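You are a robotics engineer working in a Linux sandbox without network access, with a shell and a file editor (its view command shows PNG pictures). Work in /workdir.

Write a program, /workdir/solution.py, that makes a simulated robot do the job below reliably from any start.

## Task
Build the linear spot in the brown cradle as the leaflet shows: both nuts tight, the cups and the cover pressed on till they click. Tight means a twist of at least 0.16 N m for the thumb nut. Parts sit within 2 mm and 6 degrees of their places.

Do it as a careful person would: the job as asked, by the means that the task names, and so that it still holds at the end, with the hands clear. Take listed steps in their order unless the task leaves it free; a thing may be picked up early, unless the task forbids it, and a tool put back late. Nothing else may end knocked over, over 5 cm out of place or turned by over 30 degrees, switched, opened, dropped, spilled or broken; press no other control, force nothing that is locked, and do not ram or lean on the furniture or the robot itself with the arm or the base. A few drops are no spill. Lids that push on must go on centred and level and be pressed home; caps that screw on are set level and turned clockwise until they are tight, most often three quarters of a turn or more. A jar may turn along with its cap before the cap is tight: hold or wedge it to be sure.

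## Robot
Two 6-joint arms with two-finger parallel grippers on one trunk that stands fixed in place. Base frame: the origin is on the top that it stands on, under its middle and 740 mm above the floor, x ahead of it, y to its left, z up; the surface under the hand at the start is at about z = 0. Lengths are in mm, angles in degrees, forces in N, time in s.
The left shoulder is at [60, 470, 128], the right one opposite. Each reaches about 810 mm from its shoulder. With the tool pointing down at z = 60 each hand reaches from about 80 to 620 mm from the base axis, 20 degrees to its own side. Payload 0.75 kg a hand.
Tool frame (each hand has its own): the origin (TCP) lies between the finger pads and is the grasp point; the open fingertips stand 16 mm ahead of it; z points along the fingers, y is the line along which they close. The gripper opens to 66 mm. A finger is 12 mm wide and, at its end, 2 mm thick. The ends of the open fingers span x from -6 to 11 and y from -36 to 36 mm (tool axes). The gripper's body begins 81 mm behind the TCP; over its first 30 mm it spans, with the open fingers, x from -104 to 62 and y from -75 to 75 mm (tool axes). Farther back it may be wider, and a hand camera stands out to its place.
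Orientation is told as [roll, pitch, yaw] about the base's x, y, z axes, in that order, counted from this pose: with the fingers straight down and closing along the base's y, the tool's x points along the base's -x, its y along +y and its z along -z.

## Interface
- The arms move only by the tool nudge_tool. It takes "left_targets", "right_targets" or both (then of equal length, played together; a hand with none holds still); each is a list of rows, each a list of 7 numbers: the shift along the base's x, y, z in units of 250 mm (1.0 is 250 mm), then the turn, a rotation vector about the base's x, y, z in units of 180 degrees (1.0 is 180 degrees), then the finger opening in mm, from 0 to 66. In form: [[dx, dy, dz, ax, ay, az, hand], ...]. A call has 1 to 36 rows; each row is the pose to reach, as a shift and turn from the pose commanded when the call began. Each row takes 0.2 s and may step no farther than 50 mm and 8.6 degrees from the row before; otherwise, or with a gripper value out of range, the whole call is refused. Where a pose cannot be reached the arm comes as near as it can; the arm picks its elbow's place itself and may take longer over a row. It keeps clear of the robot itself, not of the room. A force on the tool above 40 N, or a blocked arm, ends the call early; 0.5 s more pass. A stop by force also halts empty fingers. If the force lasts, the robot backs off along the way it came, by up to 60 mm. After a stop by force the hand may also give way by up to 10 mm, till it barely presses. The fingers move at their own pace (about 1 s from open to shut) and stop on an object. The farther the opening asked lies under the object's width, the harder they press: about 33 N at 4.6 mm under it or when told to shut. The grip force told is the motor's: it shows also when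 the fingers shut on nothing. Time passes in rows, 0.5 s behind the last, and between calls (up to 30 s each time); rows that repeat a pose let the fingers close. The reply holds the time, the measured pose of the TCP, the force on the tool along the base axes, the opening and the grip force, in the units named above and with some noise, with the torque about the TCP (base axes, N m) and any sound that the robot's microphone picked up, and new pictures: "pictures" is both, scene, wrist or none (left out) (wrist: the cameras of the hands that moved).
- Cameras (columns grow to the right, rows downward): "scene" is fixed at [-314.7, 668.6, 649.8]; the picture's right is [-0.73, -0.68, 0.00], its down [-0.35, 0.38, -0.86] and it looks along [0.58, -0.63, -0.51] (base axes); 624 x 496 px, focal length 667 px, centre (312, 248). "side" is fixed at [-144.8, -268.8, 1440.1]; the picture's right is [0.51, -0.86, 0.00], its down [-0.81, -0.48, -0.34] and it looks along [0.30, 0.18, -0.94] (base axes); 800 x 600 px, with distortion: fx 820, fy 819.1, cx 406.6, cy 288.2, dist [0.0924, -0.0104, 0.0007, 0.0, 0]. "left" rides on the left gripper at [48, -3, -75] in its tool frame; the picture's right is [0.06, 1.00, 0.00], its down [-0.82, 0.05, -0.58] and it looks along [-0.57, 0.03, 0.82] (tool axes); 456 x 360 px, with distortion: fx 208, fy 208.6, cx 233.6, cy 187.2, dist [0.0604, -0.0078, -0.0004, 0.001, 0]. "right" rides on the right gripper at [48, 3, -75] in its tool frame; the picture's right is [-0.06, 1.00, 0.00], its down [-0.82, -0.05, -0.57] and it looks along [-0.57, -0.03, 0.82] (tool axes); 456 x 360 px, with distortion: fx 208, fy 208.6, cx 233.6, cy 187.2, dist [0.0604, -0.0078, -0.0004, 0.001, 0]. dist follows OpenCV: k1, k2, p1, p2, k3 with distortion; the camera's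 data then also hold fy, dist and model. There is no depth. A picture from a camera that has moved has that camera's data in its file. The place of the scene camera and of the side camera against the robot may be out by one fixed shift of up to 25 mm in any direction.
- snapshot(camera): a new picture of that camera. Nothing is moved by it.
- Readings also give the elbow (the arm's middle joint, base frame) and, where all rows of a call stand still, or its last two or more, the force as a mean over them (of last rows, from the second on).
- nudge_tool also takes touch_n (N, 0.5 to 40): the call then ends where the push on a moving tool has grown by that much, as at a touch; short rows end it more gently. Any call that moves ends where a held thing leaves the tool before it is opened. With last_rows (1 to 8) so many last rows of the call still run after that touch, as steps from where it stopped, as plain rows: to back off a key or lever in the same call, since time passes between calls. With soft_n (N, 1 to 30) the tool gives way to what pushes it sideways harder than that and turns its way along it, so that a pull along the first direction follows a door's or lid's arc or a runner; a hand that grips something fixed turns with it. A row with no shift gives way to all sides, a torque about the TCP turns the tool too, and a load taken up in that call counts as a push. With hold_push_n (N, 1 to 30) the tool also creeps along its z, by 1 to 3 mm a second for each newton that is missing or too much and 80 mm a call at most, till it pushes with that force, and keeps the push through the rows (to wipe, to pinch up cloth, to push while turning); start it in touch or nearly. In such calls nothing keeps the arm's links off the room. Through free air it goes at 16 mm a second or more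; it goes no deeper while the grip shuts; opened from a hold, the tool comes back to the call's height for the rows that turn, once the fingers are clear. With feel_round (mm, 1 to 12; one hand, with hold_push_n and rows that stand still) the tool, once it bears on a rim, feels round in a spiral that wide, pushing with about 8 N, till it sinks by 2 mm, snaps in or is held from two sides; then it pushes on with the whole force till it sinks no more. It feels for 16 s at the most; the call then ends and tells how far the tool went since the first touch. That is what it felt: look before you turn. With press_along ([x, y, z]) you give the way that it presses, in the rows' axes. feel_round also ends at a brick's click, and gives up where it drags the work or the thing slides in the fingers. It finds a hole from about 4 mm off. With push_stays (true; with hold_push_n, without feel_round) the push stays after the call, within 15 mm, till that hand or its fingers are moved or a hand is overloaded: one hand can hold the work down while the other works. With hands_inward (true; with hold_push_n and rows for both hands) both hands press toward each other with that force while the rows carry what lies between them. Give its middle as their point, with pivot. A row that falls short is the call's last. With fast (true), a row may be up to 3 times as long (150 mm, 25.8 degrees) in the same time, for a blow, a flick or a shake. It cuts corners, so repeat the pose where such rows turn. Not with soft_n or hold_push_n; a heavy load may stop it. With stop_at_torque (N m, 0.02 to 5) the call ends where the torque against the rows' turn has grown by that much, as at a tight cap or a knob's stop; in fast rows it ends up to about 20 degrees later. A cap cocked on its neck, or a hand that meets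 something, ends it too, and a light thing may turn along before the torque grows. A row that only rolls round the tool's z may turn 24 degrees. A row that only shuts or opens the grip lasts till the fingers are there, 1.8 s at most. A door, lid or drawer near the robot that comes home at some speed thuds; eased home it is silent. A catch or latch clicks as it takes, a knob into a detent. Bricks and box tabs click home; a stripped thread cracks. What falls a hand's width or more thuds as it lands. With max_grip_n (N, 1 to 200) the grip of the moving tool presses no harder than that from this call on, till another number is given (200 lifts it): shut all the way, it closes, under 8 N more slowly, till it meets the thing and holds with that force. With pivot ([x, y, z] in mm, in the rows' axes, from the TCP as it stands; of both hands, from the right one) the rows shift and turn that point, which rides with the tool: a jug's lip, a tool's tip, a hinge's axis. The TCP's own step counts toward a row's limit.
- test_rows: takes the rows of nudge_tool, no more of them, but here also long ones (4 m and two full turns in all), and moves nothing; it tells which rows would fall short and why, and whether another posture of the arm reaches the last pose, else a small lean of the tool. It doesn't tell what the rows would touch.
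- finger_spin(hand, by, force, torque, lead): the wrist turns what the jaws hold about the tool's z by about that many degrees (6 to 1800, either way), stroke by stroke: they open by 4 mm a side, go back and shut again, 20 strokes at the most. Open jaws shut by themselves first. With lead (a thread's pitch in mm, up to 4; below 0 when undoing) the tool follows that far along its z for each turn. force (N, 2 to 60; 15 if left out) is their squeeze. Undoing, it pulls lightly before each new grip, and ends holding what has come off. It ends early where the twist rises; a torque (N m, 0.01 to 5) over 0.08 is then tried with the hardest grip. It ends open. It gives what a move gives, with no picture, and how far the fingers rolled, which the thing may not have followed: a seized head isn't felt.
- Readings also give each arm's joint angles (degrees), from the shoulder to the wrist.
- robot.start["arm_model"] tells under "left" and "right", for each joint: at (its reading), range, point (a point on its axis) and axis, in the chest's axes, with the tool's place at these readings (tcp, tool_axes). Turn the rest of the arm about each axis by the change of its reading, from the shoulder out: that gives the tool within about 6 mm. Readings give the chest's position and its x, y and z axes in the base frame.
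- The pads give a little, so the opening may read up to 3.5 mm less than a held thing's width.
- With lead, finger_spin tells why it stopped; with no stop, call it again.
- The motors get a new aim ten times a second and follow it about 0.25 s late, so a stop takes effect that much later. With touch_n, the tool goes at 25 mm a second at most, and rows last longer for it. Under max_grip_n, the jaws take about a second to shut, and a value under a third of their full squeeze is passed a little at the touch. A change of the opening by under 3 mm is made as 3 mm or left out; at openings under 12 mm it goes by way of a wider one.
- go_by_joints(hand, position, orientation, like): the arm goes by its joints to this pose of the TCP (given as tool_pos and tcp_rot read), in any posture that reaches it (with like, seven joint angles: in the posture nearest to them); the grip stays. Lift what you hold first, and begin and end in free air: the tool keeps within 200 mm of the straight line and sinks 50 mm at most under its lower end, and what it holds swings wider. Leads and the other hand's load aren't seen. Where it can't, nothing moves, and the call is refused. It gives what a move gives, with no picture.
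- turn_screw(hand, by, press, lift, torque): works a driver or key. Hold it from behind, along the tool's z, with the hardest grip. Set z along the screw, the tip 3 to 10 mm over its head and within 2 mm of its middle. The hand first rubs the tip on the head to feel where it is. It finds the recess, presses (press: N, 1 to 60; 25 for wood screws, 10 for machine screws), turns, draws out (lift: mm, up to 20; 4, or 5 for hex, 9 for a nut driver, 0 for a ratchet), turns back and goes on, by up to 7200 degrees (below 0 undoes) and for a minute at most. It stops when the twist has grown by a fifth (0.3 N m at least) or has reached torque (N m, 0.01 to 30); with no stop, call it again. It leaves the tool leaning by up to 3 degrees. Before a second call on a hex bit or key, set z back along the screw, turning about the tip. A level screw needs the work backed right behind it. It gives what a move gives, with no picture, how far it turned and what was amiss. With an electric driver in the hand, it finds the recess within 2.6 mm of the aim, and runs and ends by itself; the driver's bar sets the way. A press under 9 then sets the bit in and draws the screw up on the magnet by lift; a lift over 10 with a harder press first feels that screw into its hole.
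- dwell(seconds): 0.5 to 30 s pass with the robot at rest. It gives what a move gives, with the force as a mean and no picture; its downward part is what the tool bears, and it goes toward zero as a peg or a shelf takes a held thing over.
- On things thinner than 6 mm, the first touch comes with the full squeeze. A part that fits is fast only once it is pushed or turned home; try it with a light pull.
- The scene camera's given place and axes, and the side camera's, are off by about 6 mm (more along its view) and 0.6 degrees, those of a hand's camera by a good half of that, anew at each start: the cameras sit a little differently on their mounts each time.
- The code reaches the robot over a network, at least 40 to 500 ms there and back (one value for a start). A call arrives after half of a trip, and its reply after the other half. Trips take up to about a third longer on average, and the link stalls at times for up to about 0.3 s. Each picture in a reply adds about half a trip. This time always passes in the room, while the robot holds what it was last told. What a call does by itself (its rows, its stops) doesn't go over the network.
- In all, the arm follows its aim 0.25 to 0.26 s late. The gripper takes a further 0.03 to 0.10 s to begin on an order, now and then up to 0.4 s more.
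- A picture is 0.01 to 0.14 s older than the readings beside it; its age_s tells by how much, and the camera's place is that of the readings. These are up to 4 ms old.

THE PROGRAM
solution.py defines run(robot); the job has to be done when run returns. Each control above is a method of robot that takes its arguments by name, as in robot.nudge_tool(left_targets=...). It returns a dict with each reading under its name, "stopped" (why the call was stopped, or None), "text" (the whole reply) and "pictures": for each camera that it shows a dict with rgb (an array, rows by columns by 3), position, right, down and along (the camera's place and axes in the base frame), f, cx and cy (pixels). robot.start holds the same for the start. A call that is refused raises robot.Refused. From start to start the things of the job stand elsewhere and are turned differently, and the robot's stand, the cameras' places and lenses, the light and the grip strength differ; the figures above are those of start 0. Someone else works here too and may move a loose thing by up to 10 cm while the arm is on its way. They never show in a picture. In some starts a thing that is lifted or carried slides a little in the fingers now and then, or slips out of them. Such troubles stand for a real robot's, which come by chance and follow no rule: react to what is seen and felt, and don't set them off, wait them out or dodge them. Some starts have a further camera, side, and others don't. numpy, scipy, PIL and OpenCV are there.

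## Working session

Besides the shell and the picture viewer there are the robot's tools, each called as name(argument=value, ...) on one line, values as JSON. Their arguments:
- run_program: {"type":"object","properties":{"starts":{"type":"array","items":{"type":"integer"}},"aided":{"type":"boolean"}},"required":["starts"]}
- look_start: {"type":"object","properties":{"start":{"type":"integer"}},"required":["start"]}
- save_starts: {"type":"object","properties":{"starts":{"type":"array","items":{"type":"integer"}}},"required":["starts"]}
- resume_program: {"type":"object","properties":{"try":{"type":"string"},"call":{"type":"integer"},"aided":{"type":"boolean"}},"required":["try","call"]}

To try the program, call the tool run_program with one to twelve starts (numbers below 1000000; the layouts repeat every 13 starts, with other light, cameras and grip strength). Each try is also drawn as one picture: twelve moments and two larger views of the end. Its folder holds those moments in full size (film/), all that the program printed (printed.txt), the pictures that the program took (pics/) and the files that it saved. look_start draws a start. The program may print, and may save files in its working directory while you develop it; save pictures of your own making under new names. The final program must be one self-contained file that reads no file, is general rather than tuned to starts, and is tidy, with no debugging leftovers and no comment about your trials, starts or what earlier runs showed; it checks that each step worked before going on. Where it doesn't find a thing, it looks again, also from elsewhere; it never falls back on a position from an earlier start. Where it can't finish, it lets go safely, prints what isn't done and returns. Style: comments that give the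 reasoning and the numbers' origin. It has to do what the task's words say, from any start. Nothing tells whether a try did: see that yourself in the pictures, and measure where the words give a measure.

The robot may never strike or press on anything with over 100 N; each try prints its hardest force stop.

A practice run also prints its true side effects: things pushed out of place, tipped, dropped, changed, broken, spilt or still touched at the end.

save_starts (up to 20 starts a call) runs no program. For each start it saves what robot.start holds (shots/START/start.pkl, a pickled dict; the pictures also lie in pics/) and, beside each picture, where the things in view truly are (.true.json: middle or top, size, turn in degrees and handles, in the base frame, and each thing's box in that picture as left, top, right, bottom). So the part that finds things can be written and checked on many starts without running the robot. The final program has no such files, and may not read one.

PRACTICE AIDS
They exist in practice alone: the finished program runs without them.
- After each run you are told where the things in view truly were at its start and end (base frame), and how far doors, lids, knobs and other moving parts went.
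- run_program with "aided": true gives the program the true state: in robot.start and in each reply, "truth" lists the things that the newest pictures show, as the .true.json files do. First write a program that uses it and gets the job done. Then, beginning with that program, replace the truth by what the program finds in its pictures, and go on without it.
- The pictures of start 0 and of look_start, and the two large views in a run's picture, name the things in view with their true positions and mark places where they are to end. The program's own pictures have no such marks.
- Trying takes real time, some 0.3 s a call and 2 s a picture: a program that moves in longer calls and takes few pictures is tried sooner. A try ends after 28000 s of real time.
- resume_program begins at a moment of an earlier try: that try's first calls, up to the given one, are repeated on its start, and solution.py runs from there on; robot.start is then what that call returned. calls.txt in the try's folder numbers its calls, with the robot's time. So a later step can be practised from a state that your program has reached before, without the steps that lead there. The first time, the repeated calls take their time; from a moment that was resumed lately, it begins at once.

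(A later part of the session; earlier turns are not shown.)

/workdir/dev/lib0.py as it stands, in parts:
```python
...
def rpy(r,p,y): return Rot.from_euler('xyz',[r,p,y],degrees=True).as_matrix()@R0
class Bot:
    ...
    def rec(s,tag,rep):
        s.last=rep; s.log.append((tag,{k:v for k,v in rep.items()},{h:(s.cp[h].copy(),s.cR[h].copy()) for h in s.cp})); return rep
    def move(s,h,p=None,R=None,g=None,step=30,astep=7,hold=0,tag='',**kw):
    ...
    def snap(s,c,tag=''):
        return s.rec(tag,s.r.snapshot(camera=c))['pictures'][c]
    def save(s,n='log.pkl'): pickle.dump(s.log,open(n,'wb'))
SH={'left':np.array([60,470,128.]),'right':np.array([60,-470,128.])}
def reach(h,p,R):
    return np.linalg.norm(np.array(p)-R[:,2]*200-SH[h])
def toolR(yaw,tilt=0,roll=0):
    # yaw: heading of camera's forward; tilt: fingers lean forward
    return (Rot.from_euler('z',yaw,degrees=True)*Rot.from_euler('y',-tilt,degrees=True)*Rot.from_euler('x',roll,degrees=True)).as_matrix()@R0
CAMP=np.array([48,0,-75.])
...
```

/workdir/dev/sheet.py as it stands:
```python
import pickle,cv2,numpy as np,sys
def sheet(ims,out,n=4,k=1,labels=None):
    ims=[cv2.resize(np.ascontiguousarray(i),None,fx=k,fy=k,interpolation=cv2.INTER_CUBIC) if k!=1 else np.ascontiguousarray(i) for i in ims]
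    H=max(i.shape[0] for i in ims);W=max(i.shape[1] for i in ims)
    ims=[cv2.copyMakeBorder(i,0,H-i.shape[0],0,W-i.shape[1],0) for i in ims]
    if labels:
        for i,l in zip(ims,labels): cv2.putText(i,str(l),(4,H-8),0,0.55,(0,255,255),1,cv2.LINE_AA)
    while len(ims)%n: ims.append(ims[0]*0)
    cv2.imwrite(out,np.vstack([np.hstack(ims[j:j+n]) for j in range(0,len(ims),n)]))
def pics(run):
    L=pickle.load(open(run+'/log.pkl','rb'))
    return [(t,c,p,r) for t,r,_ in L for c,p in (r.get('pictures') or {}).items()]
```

View /workdir/dev/v/a.png

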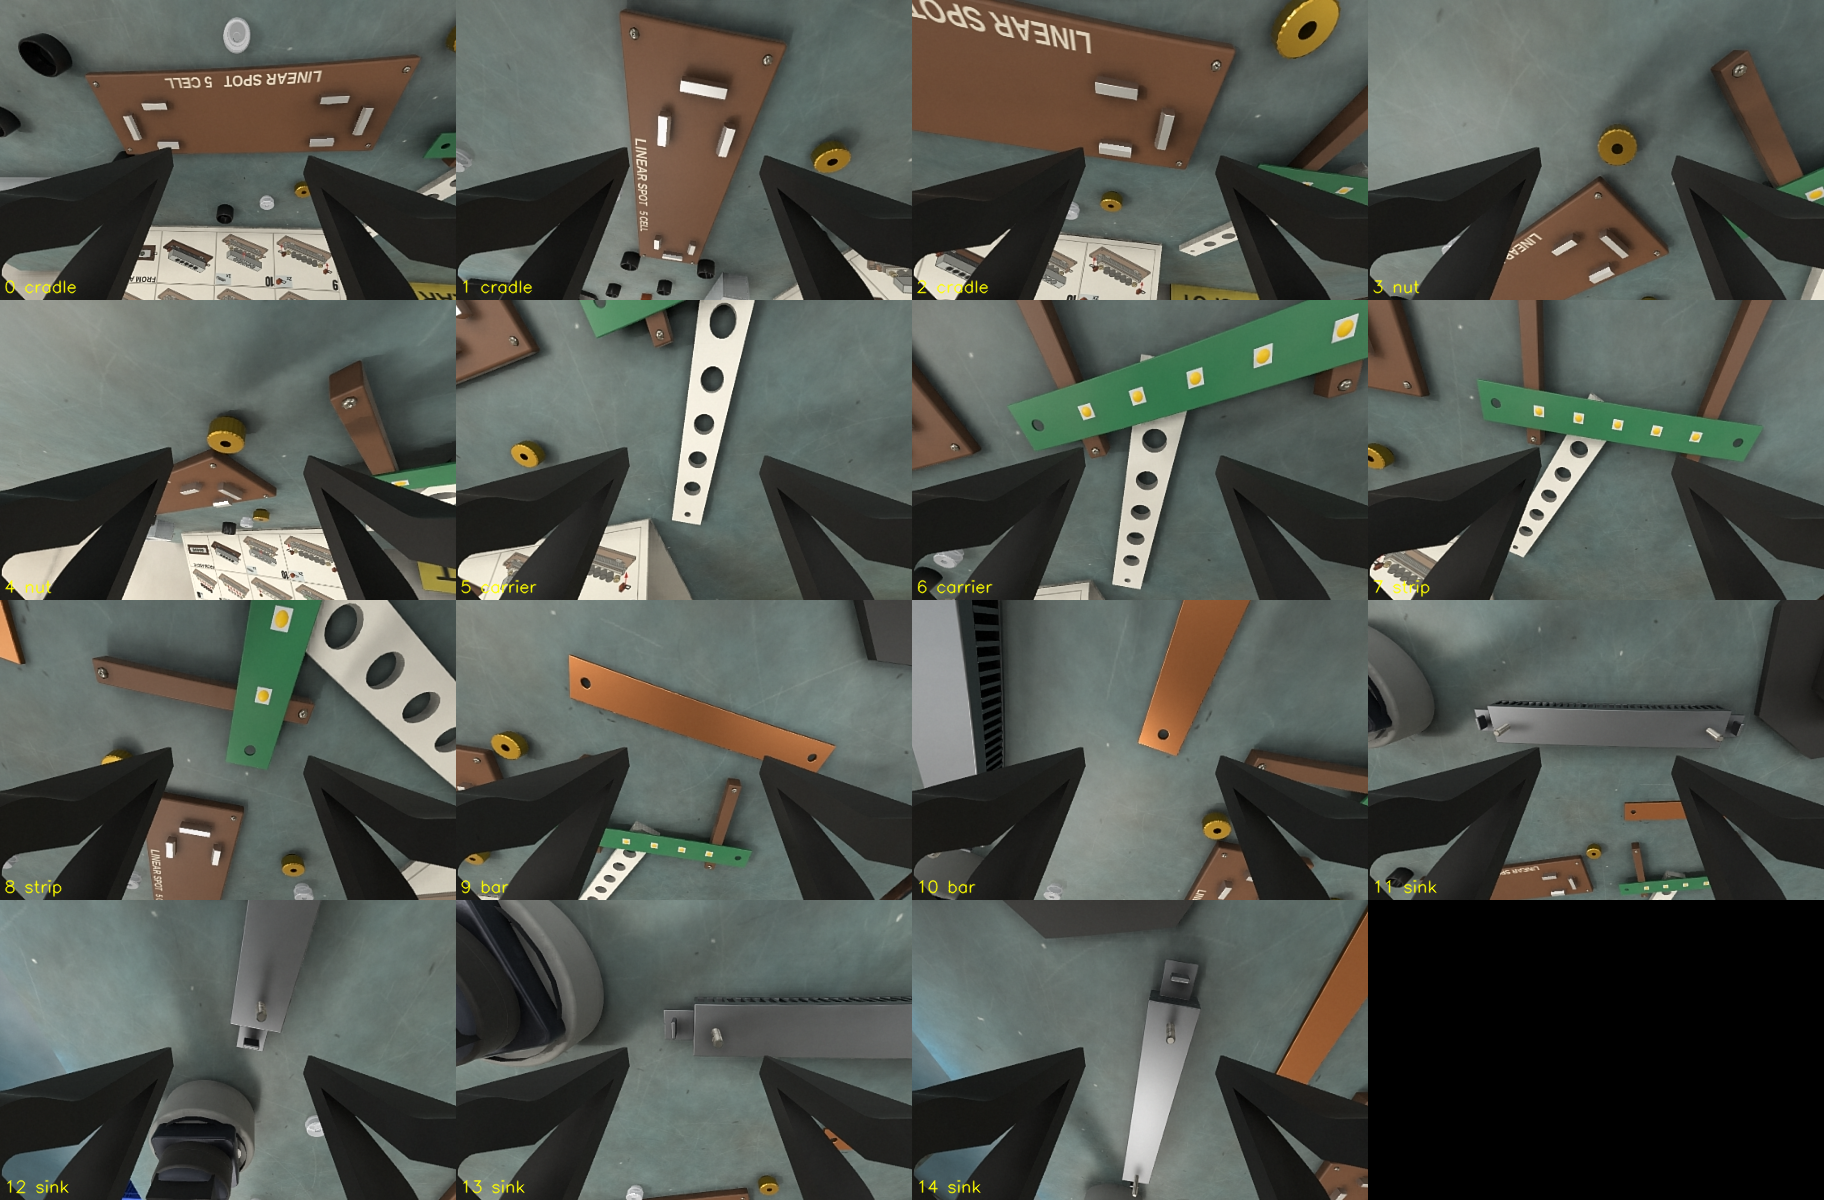

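View /workdir/dev/v/b.png

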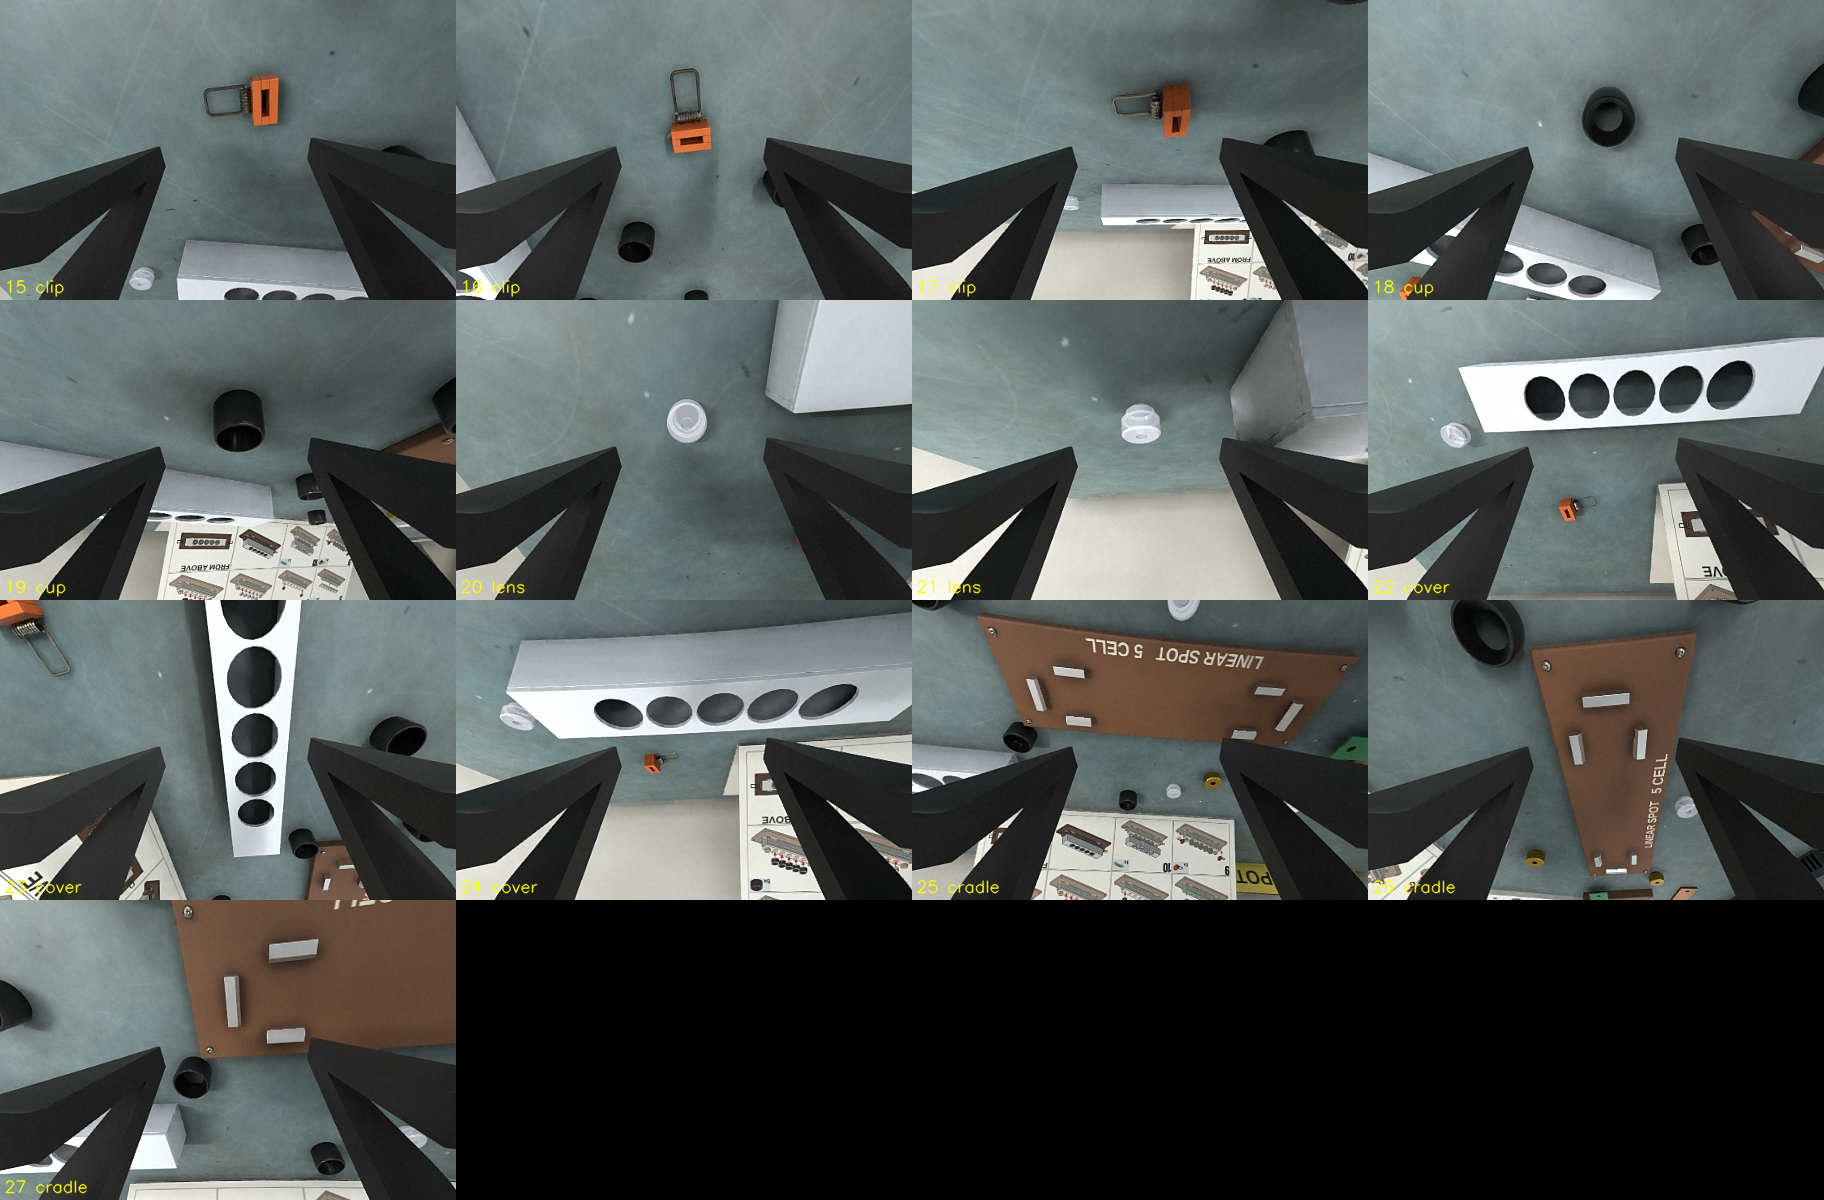

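```bash
cd /workdir/dev; python3 - <<'E'
from sheet import *
P=pics('../runs/003_start0')
def c(i,x,y,w=90,h=90,g=1):
    im=P[i][2]['rgb'][max(0,y-h//2):y+h//2,x-w//2:x+w//2,::-1]
    return (255*(im/255.)**g).astype(np.uint8)
sheet([c(15,245,100),c(16,235,110),c(17,240,110),c(18,240,117,g=.45),c(19,238,120,g=.45),c(20,230,120),c(21,228,122),c(3,248,147),c(4,226,135),c(14,265,100,g=.7),c(13,235,130,g=.7),c(12,255,125,g=.7),c(27,250,120),c(26,245,120),c(1,240,110)],'v/a.png',5,k=4)
E
```

```text
(no output)
```

View /workdir/dev/v/a.png

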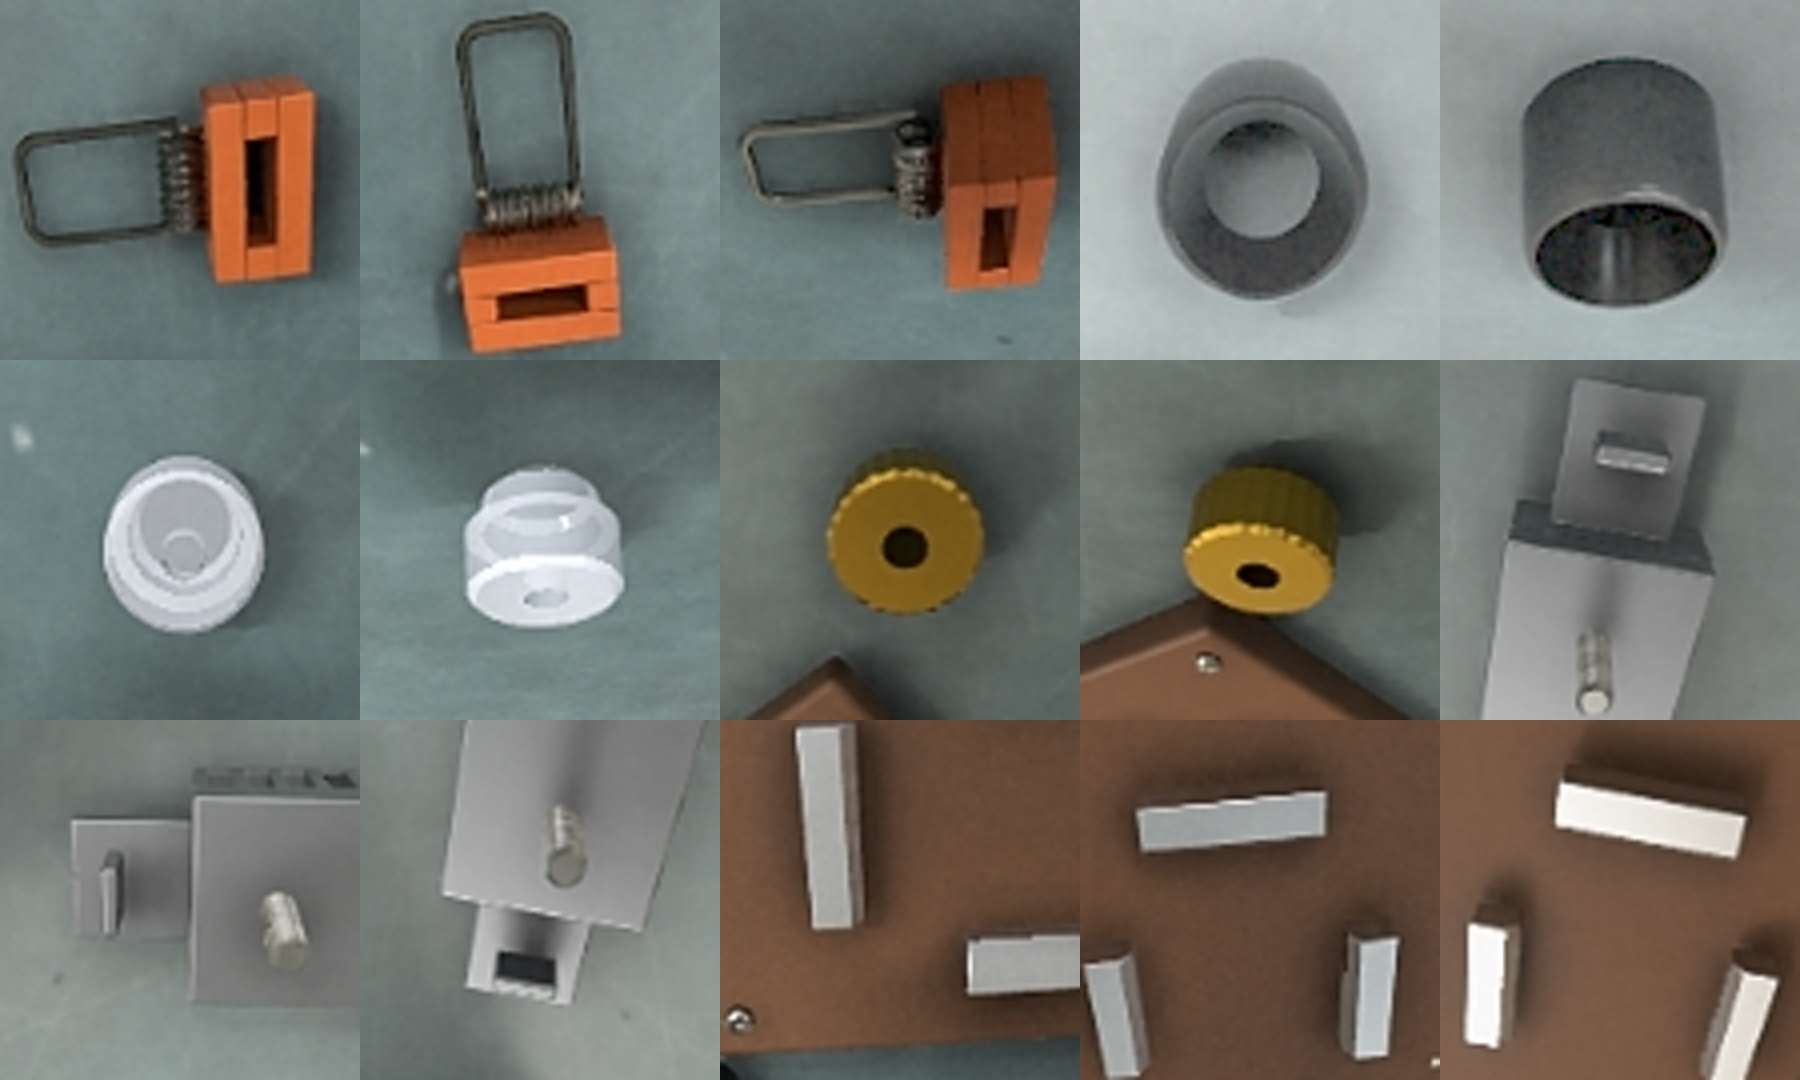

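```bash
cd /workdir; cat >> dev/lib0.py <<'E'
def Rz(a): c,s=math.cos(a),math.sin(a); return np.array([[c,-s,0],[s,c,0],[0,0,1.]])
def Ry(a): c,s=math.cos(a),math.sin(a); return np.array([[c,0,s],[0,1,0],[-s,0,c]])
UP=np.array([59.55,0,300.]);FORE=300.;HAND=199.75
def fk(h,a):
    A=Rz(a[0]);B=A@Ry(a[1]+a[2]);R=B@Rz(a[3])@Ry(a[4])@Rz(a[5])
    return SH[h]+A@Ry(a[1])@UP+B[:,2]*FORE+R[:,2]*HAND,R
def ik(h,p,R):
    w=np.array(p)-R[:,2]*HAND-SH[h]; a0=math.atan2(w[1],w[0]); r=math.hypot(w[0],w[1]); d=np.linalg.norm(w); L=np.linalg.norm(UP); o=math.atan2(UP[0],UP[2])
    e=math.acos(np.clip((d*d-L*L-FORE*FORE)/(2*L*FORE),-1,1))
    a1=math.atan2(r,w[2])-math.atan2(FORE*math.sin(e),L+FORE*math.cos(e))-o; a2=e+o
    M=(Rz(a0)@Ry(a1+a2)).T@R
    a4=math.acos(np.clip(M[2,2],-1,1)); a3=math.atan2(M[1,2],M[0,2]); a5=math.atan2(M[2,1],-M[2,0])
    return np.array([a0,a1,a2,a3,a4,a5])
def joints(h,rep):
    q=np.radians(np.array(rep[h+'_joint angles']))[[0,1,3,4,5,6]]
    return q*([-1,1,1,-1,1,-1] if h=='left' else 1)
E
cat > dev/e3.py <<'E'
def run(robot):
    b=Bot(robot)
    b.move('right',[330,-400,220])
    h='left'
    for name,p,R in (('A',[335,70,110],toolR(-60,0)),('B',[250,300,110],toolR(-40,0))):
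        b.move(h,p,R,hold=2,tag=name+'0')
        for k in range(3): b.rec(name+'dwell',robot.dwell(seconds=2))
        a0=ik(h,p,R)
        seq=list(np.arange(0,1.61,.2))+list(np.arange(1.4,-1.61,-.2))+list(np.arange(-1.4,0.01,.2))
        for js in ([0,3],[1,5],[2],[4]):
            for x in seq:
                a=a0.copy()
                for j in js: a[j]+=np.radians(x)*(1 if j<3 else 2)
                b.move(h,*fk(h,a),tag=name+str(js))
    b.save()
E
cat dev/lib0.py dev/e3.py > solution.py
```

```text
(no output)
```

run_program(starts=[0,1])

```text
start 0: the program ran to its end; ended at 232 s after 273 calls; force stops 0; side effects: none; picture: runs/004_start0/film.png
truly, at the start (base frame, mm): heat sink middle [77.0, 219.0, 27.0], turned 77.0 degrees; copper bar middle [220.0, 327.0, 2.0], turned -98.0 degrees; led strip middle [362.0, 295.0, 15.0], turned -90.0 degrees; lens carrier middle [450.0, 237.0, 4.0], turned 155.0 degrees; spring clip middle [563.0, -363.0, 8.0], turned 99.0 degrees; spring clip middle [292.0, -386.0, 8.0], turned -79.0 degrees; cell lens middle [113.0, -3.0, 8.0], turned -161.0 degrees; cell lens middle [256.0, -12.0, 8.0], turned -151.0 degrees; cell lens middle [467.0, -465.0, 8.0], turned 14.0 degrees; cell lens middle [462.0, 24.0, 8.0], turned -163.0 degrees; thumb nut middle [268.0, 160.0, 7.0], turned 98.0 degrees; thumb nut middle [434.0, 72.0, 7.0], turned 114.0 degrees; glare cup middle [491.0, -43.0, 10.0], turned -69.0 degrees; glare cup middle [385.0, -164.0, 10.0], turned -94.0 degrees; glare cup middle [219.0, -342.0, 10.0], turned 174.0 degrees; glare cup middle [325.0, -279.0, 10.0], turned 169.0 degrees
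truly, at the end (base frame, mm): heat sink middle [77.0, 219.0, 27.0], turned 77.0 degrees; copper bar middle [220.0, 327.0, 2.0], turned -98.0 degrees; led strip middle [362.0, 295.0, 15.0], turned -90.0 degrees; lens carrier middle [450.0, 237.0, 4.0], turned 155.0 degrees; spring clip middle [563.0, -363.0, 8.0], turned 99.0 degrees; spring clip middle [292.0, -386.0, 8.0], turned -79.0 degrees; cell lens middle [113.0, -3.0, 8.0], turned -161.0 degrees; cell lens middle [256.0, -12.0, 8.0], turned -151.0 degrees; cell lens middle [467.0, -465.0, 8.0], turned 14.0 degrees; cell lens middle [462.0, 24.0, 8.0], turned -163.0 degrees; thumb nut middle [268.0, 160.0, 7.0], turned 98.0 degrees; thumb nut middle [434.0, 72.0, 7.0], turned 114.0 degrees; glare cup middle [491.0, -43.0, 10.0], turned -69.0 degrees; glare cup middle [385.0, -164.0, 10.0], turned -94.0 degrees; glare cup middle [219.0, -342.0, 10.0], turned 174.0 degrees; glare cup middle [325.0, -279.0, 10.0], turned 169.0 degrees

start 1: the program ran to its end; ended at 288 s after 273 calls; force stops 0; side effects: none; picture: runs/004_start1/film.png
truly, at the start (base frame, mm): heat sink middle [288.0, 321.0, 27.0], turned -94.0 degrees; copper bar middle [361.0, 331.0, 16.0], turned -90.0 degrees; led strip middle [425.0, 351.0, 15.0], turned -84.0 degrees; lens carrier middle [607.0, 379.0, 4.0], turned -32.0 degrees; spring clip middle [425.0, -201.0, 8.0], turned -13.0 degrees; spring clip middle [320.0, -368.0, 8.0], turned 84.0 degrees; cell lens middle [233.0, 182.0, 8.0], turned 94.0 degrees; cell lens middle [507.0, -7.0, 8.0], turned -1.0 degrees; cell lens middle [283.0, -288.0, 8.0], turned 68.0 degrees; thumb nut middle [434.0, 199.0, 7.0], turned 26.0 degrees; thumb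 nut middle [526.0, 261.0, 7.0], turned -23.0 degrees; glare cup middle [180.0, -369.0, 10.0], turned -158.0 degrees; glare cup middle [284.0, -12.0, 10.0], turned 89.0 degrees; glare cup middle [272.0, -171.0, 10.0], turned -103.0 degrees; glare cup middle [521.0, -147.0, 10.0], turned -116.0 degrees; glare cup middle [424.0, -118.0, 10.0], turned 136.0 degrees
truly, at the end (base frame, mm): heat sink middle [288.0, 321.0, 27.0], turned -94.0 degrees; copper bar middle [361.0, 331.0, 16.0], turned -90.0 degrees; led strip middle [425.0, 351.0, 15.0], turned -84.0 degrees; lens carrier middle [607.0, 379.0, 4.0], turned -32.0 degrees; spring clip middle [425.0, -201.0, 8.0], turned -13.0 degrees; spring clip middle [320.0, -368.0, 8.0], turned 84.0 degrees; cell lens middle [233.0, 182.0, 8.0], turned 94.0 degrees; cell lens middle [283.0, -288.0, 8.0], turned 68.0 degrees; thumb nut middle [434.0, 199.0, 7.0], turned 26.0 degrees; thumb nut middle [526.0, 261.0, 7.0], turned -23.0 degrees; glare cup middle [180.0, -369.0, 10.0], turned -158.0 degrees; glare cup middle [284.0, -12.0, 10.0], turned 89.0 degrees; glare cup middle [272.0, -171.0, 10.0], turned -103.0 degrees; glare cup middle [521.0, -147.0, 10.0], turned -116.0 degrees; glare cup middle [424.0, -118.0, 10.0], turned 136.0 degrees; spot cover middle [496.0, -418.0, 19.0], turned 114.0 degrees
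```

```bash
cd /workdir/dev; cat > plot.py <<'E'
import numpy as np, cv2
COL=[(200,0,0),(0,0,220),(0,150,0),(0,140,220),(160,0,160),(140,140,0),(0,0,0),(120,120,120)]
def plot(series,title='',W=400,H=280,line=True):
    im=np.full((H,W,3),255,np.uint8)
    xs=np.concatenate([s[0] for s in series]);ys=np.concatenate([s[1] for s in series])
    x0,x1,y0,y1=xs.min(),xs.max()+1e-9,ys.min(),ys.max()+1e-9
    f=lambda x,y:(int(45+(x-x0)/(x1-x0)*(W-55)),int(H-20-(y-y0)/(y1-y0)*(H-40)))
    for k in range(5):
        y=y0+(y1-y0)*k/4;x=x0+(x1-x0)*k/4
        cv2.line(im,f(x0,y),f(x1,y),(225,225,225));cv2.line(im,f(x,y0),f(x,y1),(225,225,225))
        cv2.putText(im,'%.3g'%y,(0,f(x0,y)[1]),0,.36,(0,0,0));cv2.putText(im,'%.3g'%x,(f(x,y0)[0]-18,H-5),0,.36,(0,0,0))
    for i,(x,y) in enumerate(series):
        P=[f(a,b) for a,b in zip(x,y)]
        for p in P: cv2.circle(im,p,2,COL[i%8],-1)
        if line:
            for p,q in zip(P,P[1:]): cv2.line(im,p,q,COL[i%8],1,cv2.LINE_AA)
    cv2.putText(im,title,(50,13),0,.45,(0,0,0))
    return im
E
python3 - <<'E'
from lib0 import *; from plot import *; from sheet import sheet
ims=[]
LL=[pickle.load(open(f'../runs/004_start{s}/log.pkl','rb')) for s in (0,1)]
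h='left'
for L in LL:
  for t,r,c in L:
    if 'dwell' in t or t[1:]=='0': print(t,r['left_tool_pos'],r['left_tcp_rot'],np.round(np.degrees(ik(h,r['left_tool_pos'],rpy(*r['left_tcp_rot']))-joints(h,r)),2))
for j in range(6):
  S=[]
  for L in LL:
    for n in 'AB':
        D=[(np.degrees(ik(h,*c[h])[j]),np.degrees(ik(h,r['left_tool_pos'],rpy(*r['left_tcp_rot']))[j])) for t,r,c in L if t.startswith(n+'[') and j in eval(t[1:])]
        D=np.array(D);D-=D[0,0];S.append((D[:,0],D[:,1]))
  ims.append(plot(S,f'joint {j}',520,400))
sheet(ims,'v/a.png',3)
E
```

```text
A0 [335.9, 71.4, 116.2] [-1.2, -0.1, -59.3] [-0.01  0.02 -0.08 -0.02  0.06  0.  ]
Adwell [335.8, 71.7, 115.4] [-1.2, 0.0, -59.3] [-0.01  0.06  0.01 -0.02  0.03 -0.09]
Adwell [335.5, 71.9, 115.0] [-1.2, 0.0, -59.3] [-0.02 -0.1   0.08 -0.02 -0.09 -0.11]
Adwell [335.3, 71.9, 114.5] [-1.3, 0.1, -59.3] [-0.   -0.03 -0.04 -0.01 -0.03 -0.07]
B0 [247.0, 300.2, 116.1] [-1.0, -0.1, -40.1] [ 0.05  0.06  0.01  0.02  0.01 -0.03]
Bdwell [246.7, 300.5, 115.9] [-1.0, -0.1, -40.1] [ 0.05 -0.01  0.02  0.02 -0.13 -0.02]
Bdwell [246.3, 300.8, 115.8] [-1.0, 0.0, -40.1] [ 0.05 -0.03 -0.04  0.01 -0.05 -0.03]
Bdwell [246.1, 301.1, 115.7] [-1.0, 0.0, -40.1] [-0.03  0.01  0.03  0.01 -0.06 -0.01]
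A0 [333.3, 77.2, 106.6] [-0.9, 1.0, -59.6] [-0.03 -0.01  0.1  -0.03 -0.12 -0.07]
Adwell [333.5, 76.7, 106.8] [-0.9, 0.9, -59.6] [ 0.06 -0.08  0.12 -0.04 -0.16 -0.08]
Adwell [333.9, 76.3, 107.0] [-0.9, 0.9, -59.7] [ 0.07  0.02  0.   -0.04  0.05  0.03]
Adwell [334.0, 75.9, 107.1] [-0.9, 0.8, -59.7] [ 0.05  0.03 -0.02 -0.04 -0.03  0.01]
B0 [249.1, 300.2, 112.2] [-0.9, 0.2, -40.0] [ 0.09 -0.11  0.06  0.01 -0.07 -0.02]
Bdwell [248.8, 300.5, 112.0] [-0.9, 0.3, -40.0] [-0.   -0.    0.09  0.01 -0.01 -0.01]
Bdwell [248.7, 300.7, 112.0] [-0.9, 0.3, -40.0] [ 0.02 -0.04  0.03  0.01 -0.1   0.01]
Bdwell [248.5, 301.0, 111.9] [-0.9, 0.4, -40.0] [ 0.04 -0.03 -0.05  0.01 -0.03  0.03]
```

View /workdir/dev/v/a.png

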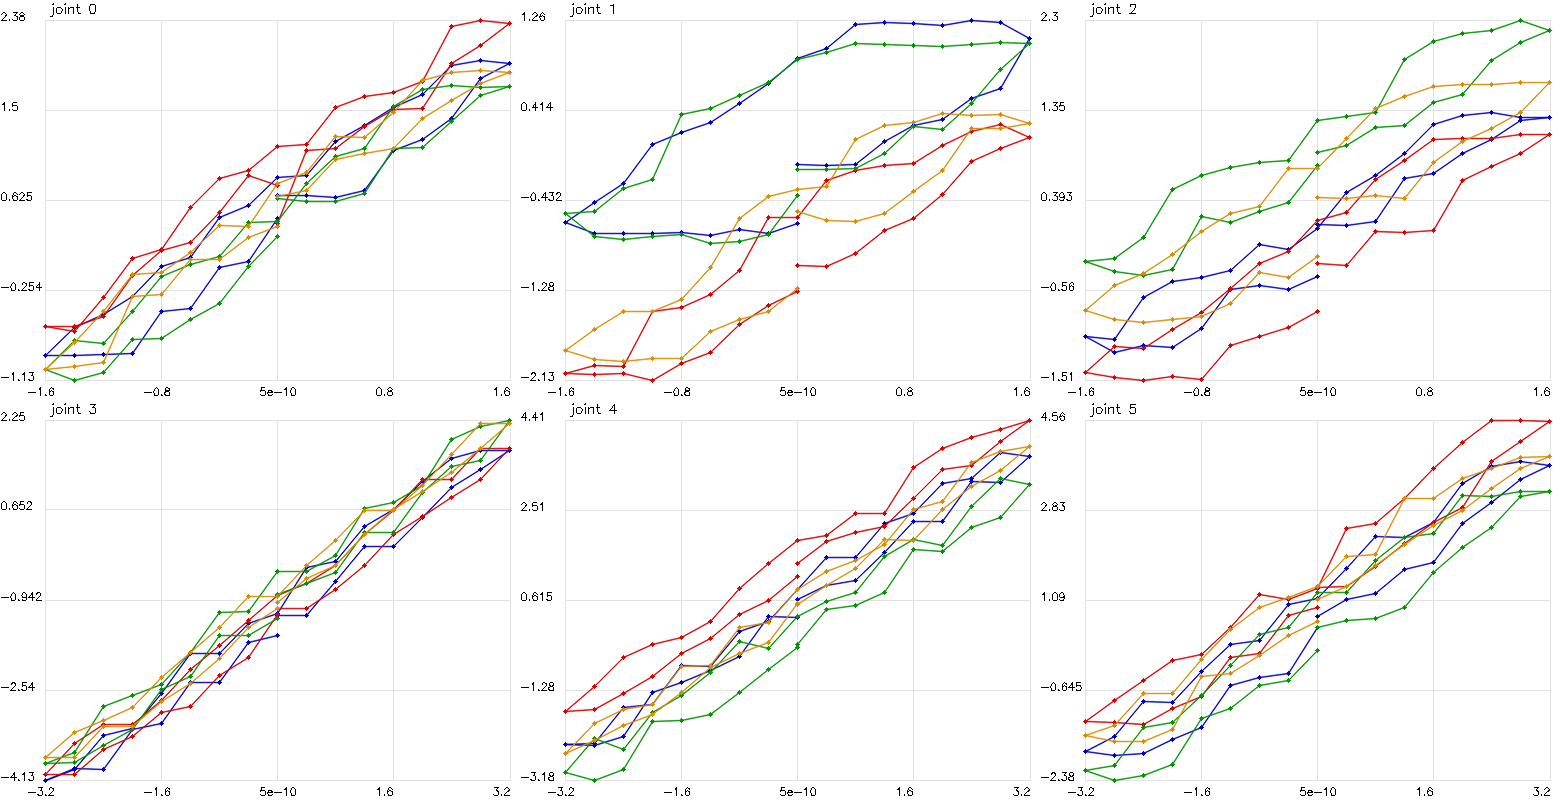

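```bash
cd /workdir; cat > dev/e3.py <<'E'
def run(robot):
    b=Bot(robot)
    b.move('right',[330,-400,220])
    h='left'
    p,R=[335,70,110],toolR(-60,0)
    b.move(h,p,R,hold=2,tag='A0')
    a0=ik(h,p,R)
    seq=list(np.arange(0,1.21,.05))+list(np.arange(1.15,-0.01,-.05))
    for js in ([0],[0],[1],[2],[4]):
        for x in seq:
            a=a0.copy()
            for j in js: a[j]+=np.radians(x)*(1 if j in(0,2) else 2)
            b.move(h,*fk(h,a),tag='A'+str(js))
    for k in range(12): b.rec('dwell',robot.dwell(seconds=5))
    b.save()
E
cat dev/lib0.py dev/e3.py > solution.py
```

```text
(no output)
```

run_program(starts=[0])

```text
start 0: the program ran to its end; ended at 264 s after 259 calls; force stops 0; side effects: none; picture: runs/005_start0/film.png
truly, at the start (base frame, mm): heat sink middle [77.0, 219.0, 27.0], turned 77.0 degrees; copper bar middle [220.0, 327.0, 2.0], turned -98.0 degrees; led strip middle [362.0, 295.0, 15.0], turned -90.0 degrees; lens carrier middle [450.0, 237.0, 4.0], turned 155.0 degrees; spring clip middle [563.0, -363.0, 8.0], turned 99.0 degrees; spring clip middle [292.0, -386.0, 8.0], turned -79.0 degrees; cell lens middle [113.0, -3.0, 8.0], turned -161.0 degrees; cell lens middle [256.0, -12.0, 8.0], turned -151.0 degrees; cell lens middle [467.0, -465.0, 8.0], turned 14.0 degrees; cell lens middle [462.0, 24.0, 8.0], turned -163.0 degrees; thumb nut middle [268.0, 160.0, 7.0], turned 98.0 degrees; thumb nut middle [434.0, 72.0, 7.0], turned 114.0 degrees; glare cup middle [491.0, -43.0, 10.0], turned -69.0 degrees; glare cup middle [385.0, -164.0, 10.0], turned -94.0 degrees; glare cup middle [219.0, -342.0, 10.0], turned 174.0 degrees; glare cup middle [325.0, -279.0, 10.0], turned 169.0 degrees
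truly, at the end (base frame, mm): heat sink middle [77.0, 219.0, 27.0], turned 77.0 degrees; copper bar middle [220.0, 327.0, 2.0], turned -98.0 degrees; led strip middle [362.0, 295.0, 15.0], turned -90.0 degrees; lens carrier middle [450.0, 237.0, 4.0], turned 155.0 degrees; spring clip middle [563.0, -363.0, 8.0], turned 99.0 degrees; spring clip middle [292.0, -386.0, 8.0], turned -79.0 degrees; cell lens middle [113.0, -3.0, 8.0], turned -161.0 degrees; cell lens middle [256.0, -12.0, 8.0], turned -151.0 degrees; cell lens middle [467.0, -465.0, 8.0], turned 14.0 degrees; cell lens middle [462.0, 24.0, 8.0], turned -163.0 degrees; thumb nut middle [268.0, 160.0, 7.0], turned 98.0 degrees; thumb nut middle [434.0, 72.0, 7.0], turned 114.0 degrees; glare cup middle [491.0, -43.0, 10.0], turned -69.0 degrees; glare cup middle [385.0, -164.0, 10.0], turned -94.0 degrees; glare cup middle [219.0, -342.0, 10.0], turned 174.0 degrees; glare cup middle [325.0, -279.0, 10.0], turned 169.0 degrees
```

```bash
cd /workdir/dev; python3 - <<'E'
from lib0 import *; from plot import *; from sheet import sheet
ims=[]
L=pickle.load(open(f'../runs/005_start0/log.pkl','rb'))
h='left'
def Jac(h,a):
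    p,R=fk(h,a);J=np.zeros((6,6))
    for j in range(6):
        b=a.copy();b[j]+=1e-6;p2,R2=fk(h,b);J[:3,j]=(p2-p)/1e-3;J[3:,j]=Rot.from_matrix(R2@R.T).as_rotvec()/1e-6
    return J
for j in (0,1,2,4):
    D=[]
    for t,r,c in L:
        if t==f'A[{j}]':
            a=ik(h,r['left_tool_pos'],rpy(*r['left_tcp_rot']))
            tau=Jac(h,a).T@np.r_[r['left_wrist_force'],r['left_wrist_torque']]
            D.append((np.degrees(ik(h,*c[h])[j]),np.degrees(a[j]),tau[j]))
    D=np.array(D);D[:,:2]-=D[0,0]
    ims.append(plot([(D[k:k+49,0],D[k:k+49,1]) for k in range(0,len(D),49)],f'joint {j}',450,380))
    ims.append(plot([(D[k:k+49,0]-D[k:k+49,1],D[k:k+49,2]) for k in range(0,len(D),49)],f'tau vs err {j}',450,380,False))
sheet(ims,'v/a.png',4)
for t,r,c in L[-13:]: print(r['t'],r['left_tool_pos'],r['left_tcp_rot'],r['left_wrist_force'],r['left_joint angles'])
E
```

```text
197.3 [333.8, 72.9, 108.4] [-1.3, 0.9, -60.0] [-0.9, -0.2, -0.6] [54.9, 27.5, 0.0, 73.7, 1.3, 79.8, -5.4]
202.8 [333.8, 72.8, 108.5] [-1.3, 0.8, -60.0] [-0.7, -0.2, -1.1] [54.9, 27.5, 0.0, 73.7, 1.3, 79.8, -5.4]
208.4 [333.8, 72.7, 108.6] [-1.4, 0.8, -60.0] [-0.7, 1.0, -1.0] [54.9, 27.5, 0.0, 73.7, 1.3, 79.8, -5.4]
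214.0 [333.9, 72.6, 108.7] [-1.4, 0.8, -60.0] [0.5, 1.1, 0.1] [54.9, 27.5, 0.0, 73.6, 1.3, 79.8, -5.4]
219.6 [333.9, 72.5, 108.8] [-1.4, 0.8, -60.0] [-0.5, 0.5, -0.5] [54.9, 27.5, 0.0, 73.6, 1.3, 79.8, -5.4]
225.1 [333.9, 72.5, 108.9] [-1.4, 0.8, -60.0] [-0.2, -1.0, 0.4] [54.9, 27.5, 0.0, 73.6, 1.3, 79.8, -5.4]
230.7 [333.9, 72.5, 108.9] [-1.4, 0.8, -60.0] [-0.1, -0.2, 0.2] [54.9, 27.5, 0.0, 73.6, 1.3, 79.8, -5.4]
236.3 [333.9, 72.5, 108.9] [-1.4, 0.8, -60.0] [-0.2, -0.3, 0.5] [54.9, 27.5, 0.0, 73.6, 1.3, 79.9, -5.4]
241.9 [333.9, 72.5, 108.9] [-1.4, 0.8, -60.0] [0.1, 0.7, 1.3] [54.9, 27.5, 0.0, 73.6, 1.3, 79.9, -5.4]
247.4 [333.9, 72.4, 108.9] [-1.4, 0.8, -60.0] [0.1, -0.4, 0.0] [54.9, 27.5, 0.0, 73.6, 1.3, 79.9, -5.4]
253.0 [333.9, 72.4, 108.9] [-1.4, 0.8, -60.0] [0.8, 0.3, -0.9] [54.9, 27.5, 0.0, 73.6, 1.4, 79.9, -5.4]
258.6 [333.9, 72.4, 108.9] [-1.4, 0.8, -60.0] [0.6, -0.9, 0.1] [54.9, 27.6, 0.0, 73.6, 1.4, 79.9, -5.4]
264.1 [333.9, 72.4, 108.9] [-1.4, 0.8, -60.0] [-0.6, -0.2, 0.0] [54.9, 27.6, 0.0, 73.6, 1.4, 79.9, -5.4]
```

View /workdir/dev/v/a.png

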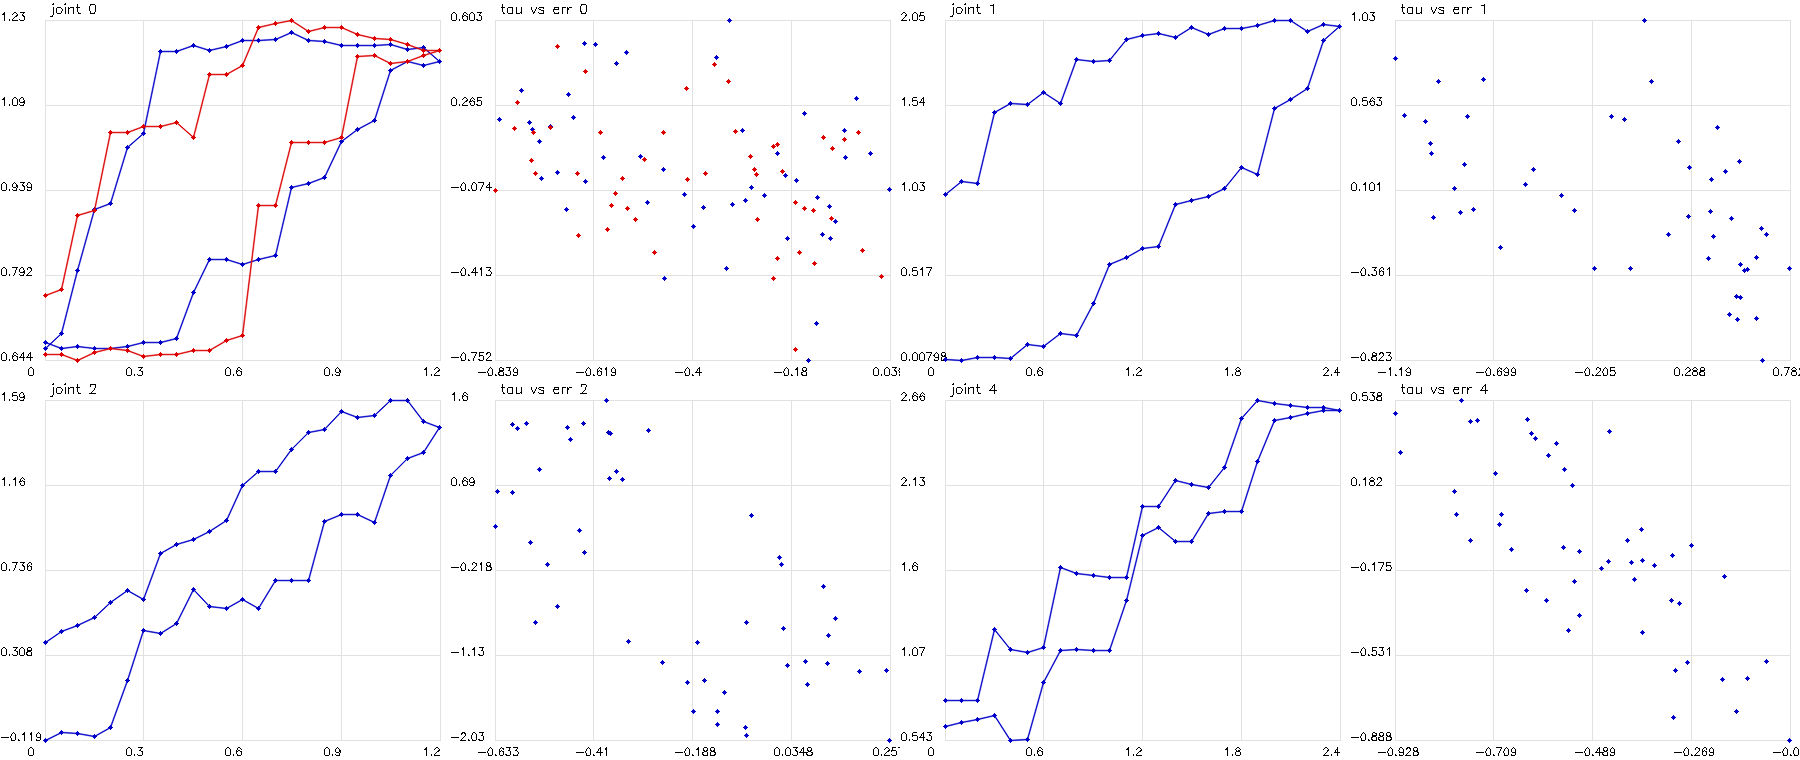

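```bash
cd /workdir
cat > dev/e4.py <<'E'
def run(robot):
    b=Bot(robot); rng=np.random.default_rng(int(abs(robot.start['left_tool_pos'][0]*10)))
    PARK={'left':[300,420,230],'right':[300,-420,230]}
    for h in PARK: b.move(h,PARK[h],toolR(0))
    for h,sg in (('left',1),('right',-1)):
        b.move(h,[400,sg*200,230],toolR(0,45))
        for g in (66,45,30,20,10,0,66):
            b.move(h,g=g,hold=3,pictures='wrist',tag='finger')
        n=0
        while n<36:
            c=np.array([340,-10+rng.uniform(-60,60)+sg*30,10.])
            near=n%2==0
            p=np.array([rng.uniform(230,420),sg*rng.uniform(-60,200),rng.uniform(85,170)]) if near else np.array([rng.uniform(150,450),sg*rng.uniform(0,420),rng.uniform(100,260)])
            yaw=-sg*rng.uniform(-50,130)
            R=toolR(yaw,rng.uniform(-15,35),rng.uniform(-15,15))
            if reach(h,p,R)>596: continue
            v=R.T@(c-(p+R@CAMP)); fw=np.degrees(np.arctan2(-v[0],v[2])); sd=np.degrees(np.arctan2(v[1],np.hypot(v[0],v[2])))
            if not(0<fw<28 and abs(sd)<22 or 0<fw<50 and abs(sd)<8): continue
            a=ik(h,p,R)
            if abs(a[5])>2.6 or abs(a[3])>1.2 or a[4]>2.1: continue
            r=b.move(h,p,R,hold=2,pictures='wrist',tag='cal');n+=1
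            if any('reach' in k for k in r): print('reach',p)
        b.move(h,PARK[h],toolR(0))
    b.snap('scene','scene')
    b.save()
E
cat dev/lib0.py dev/e4.py > solution.py
```

```text
(no output)
```

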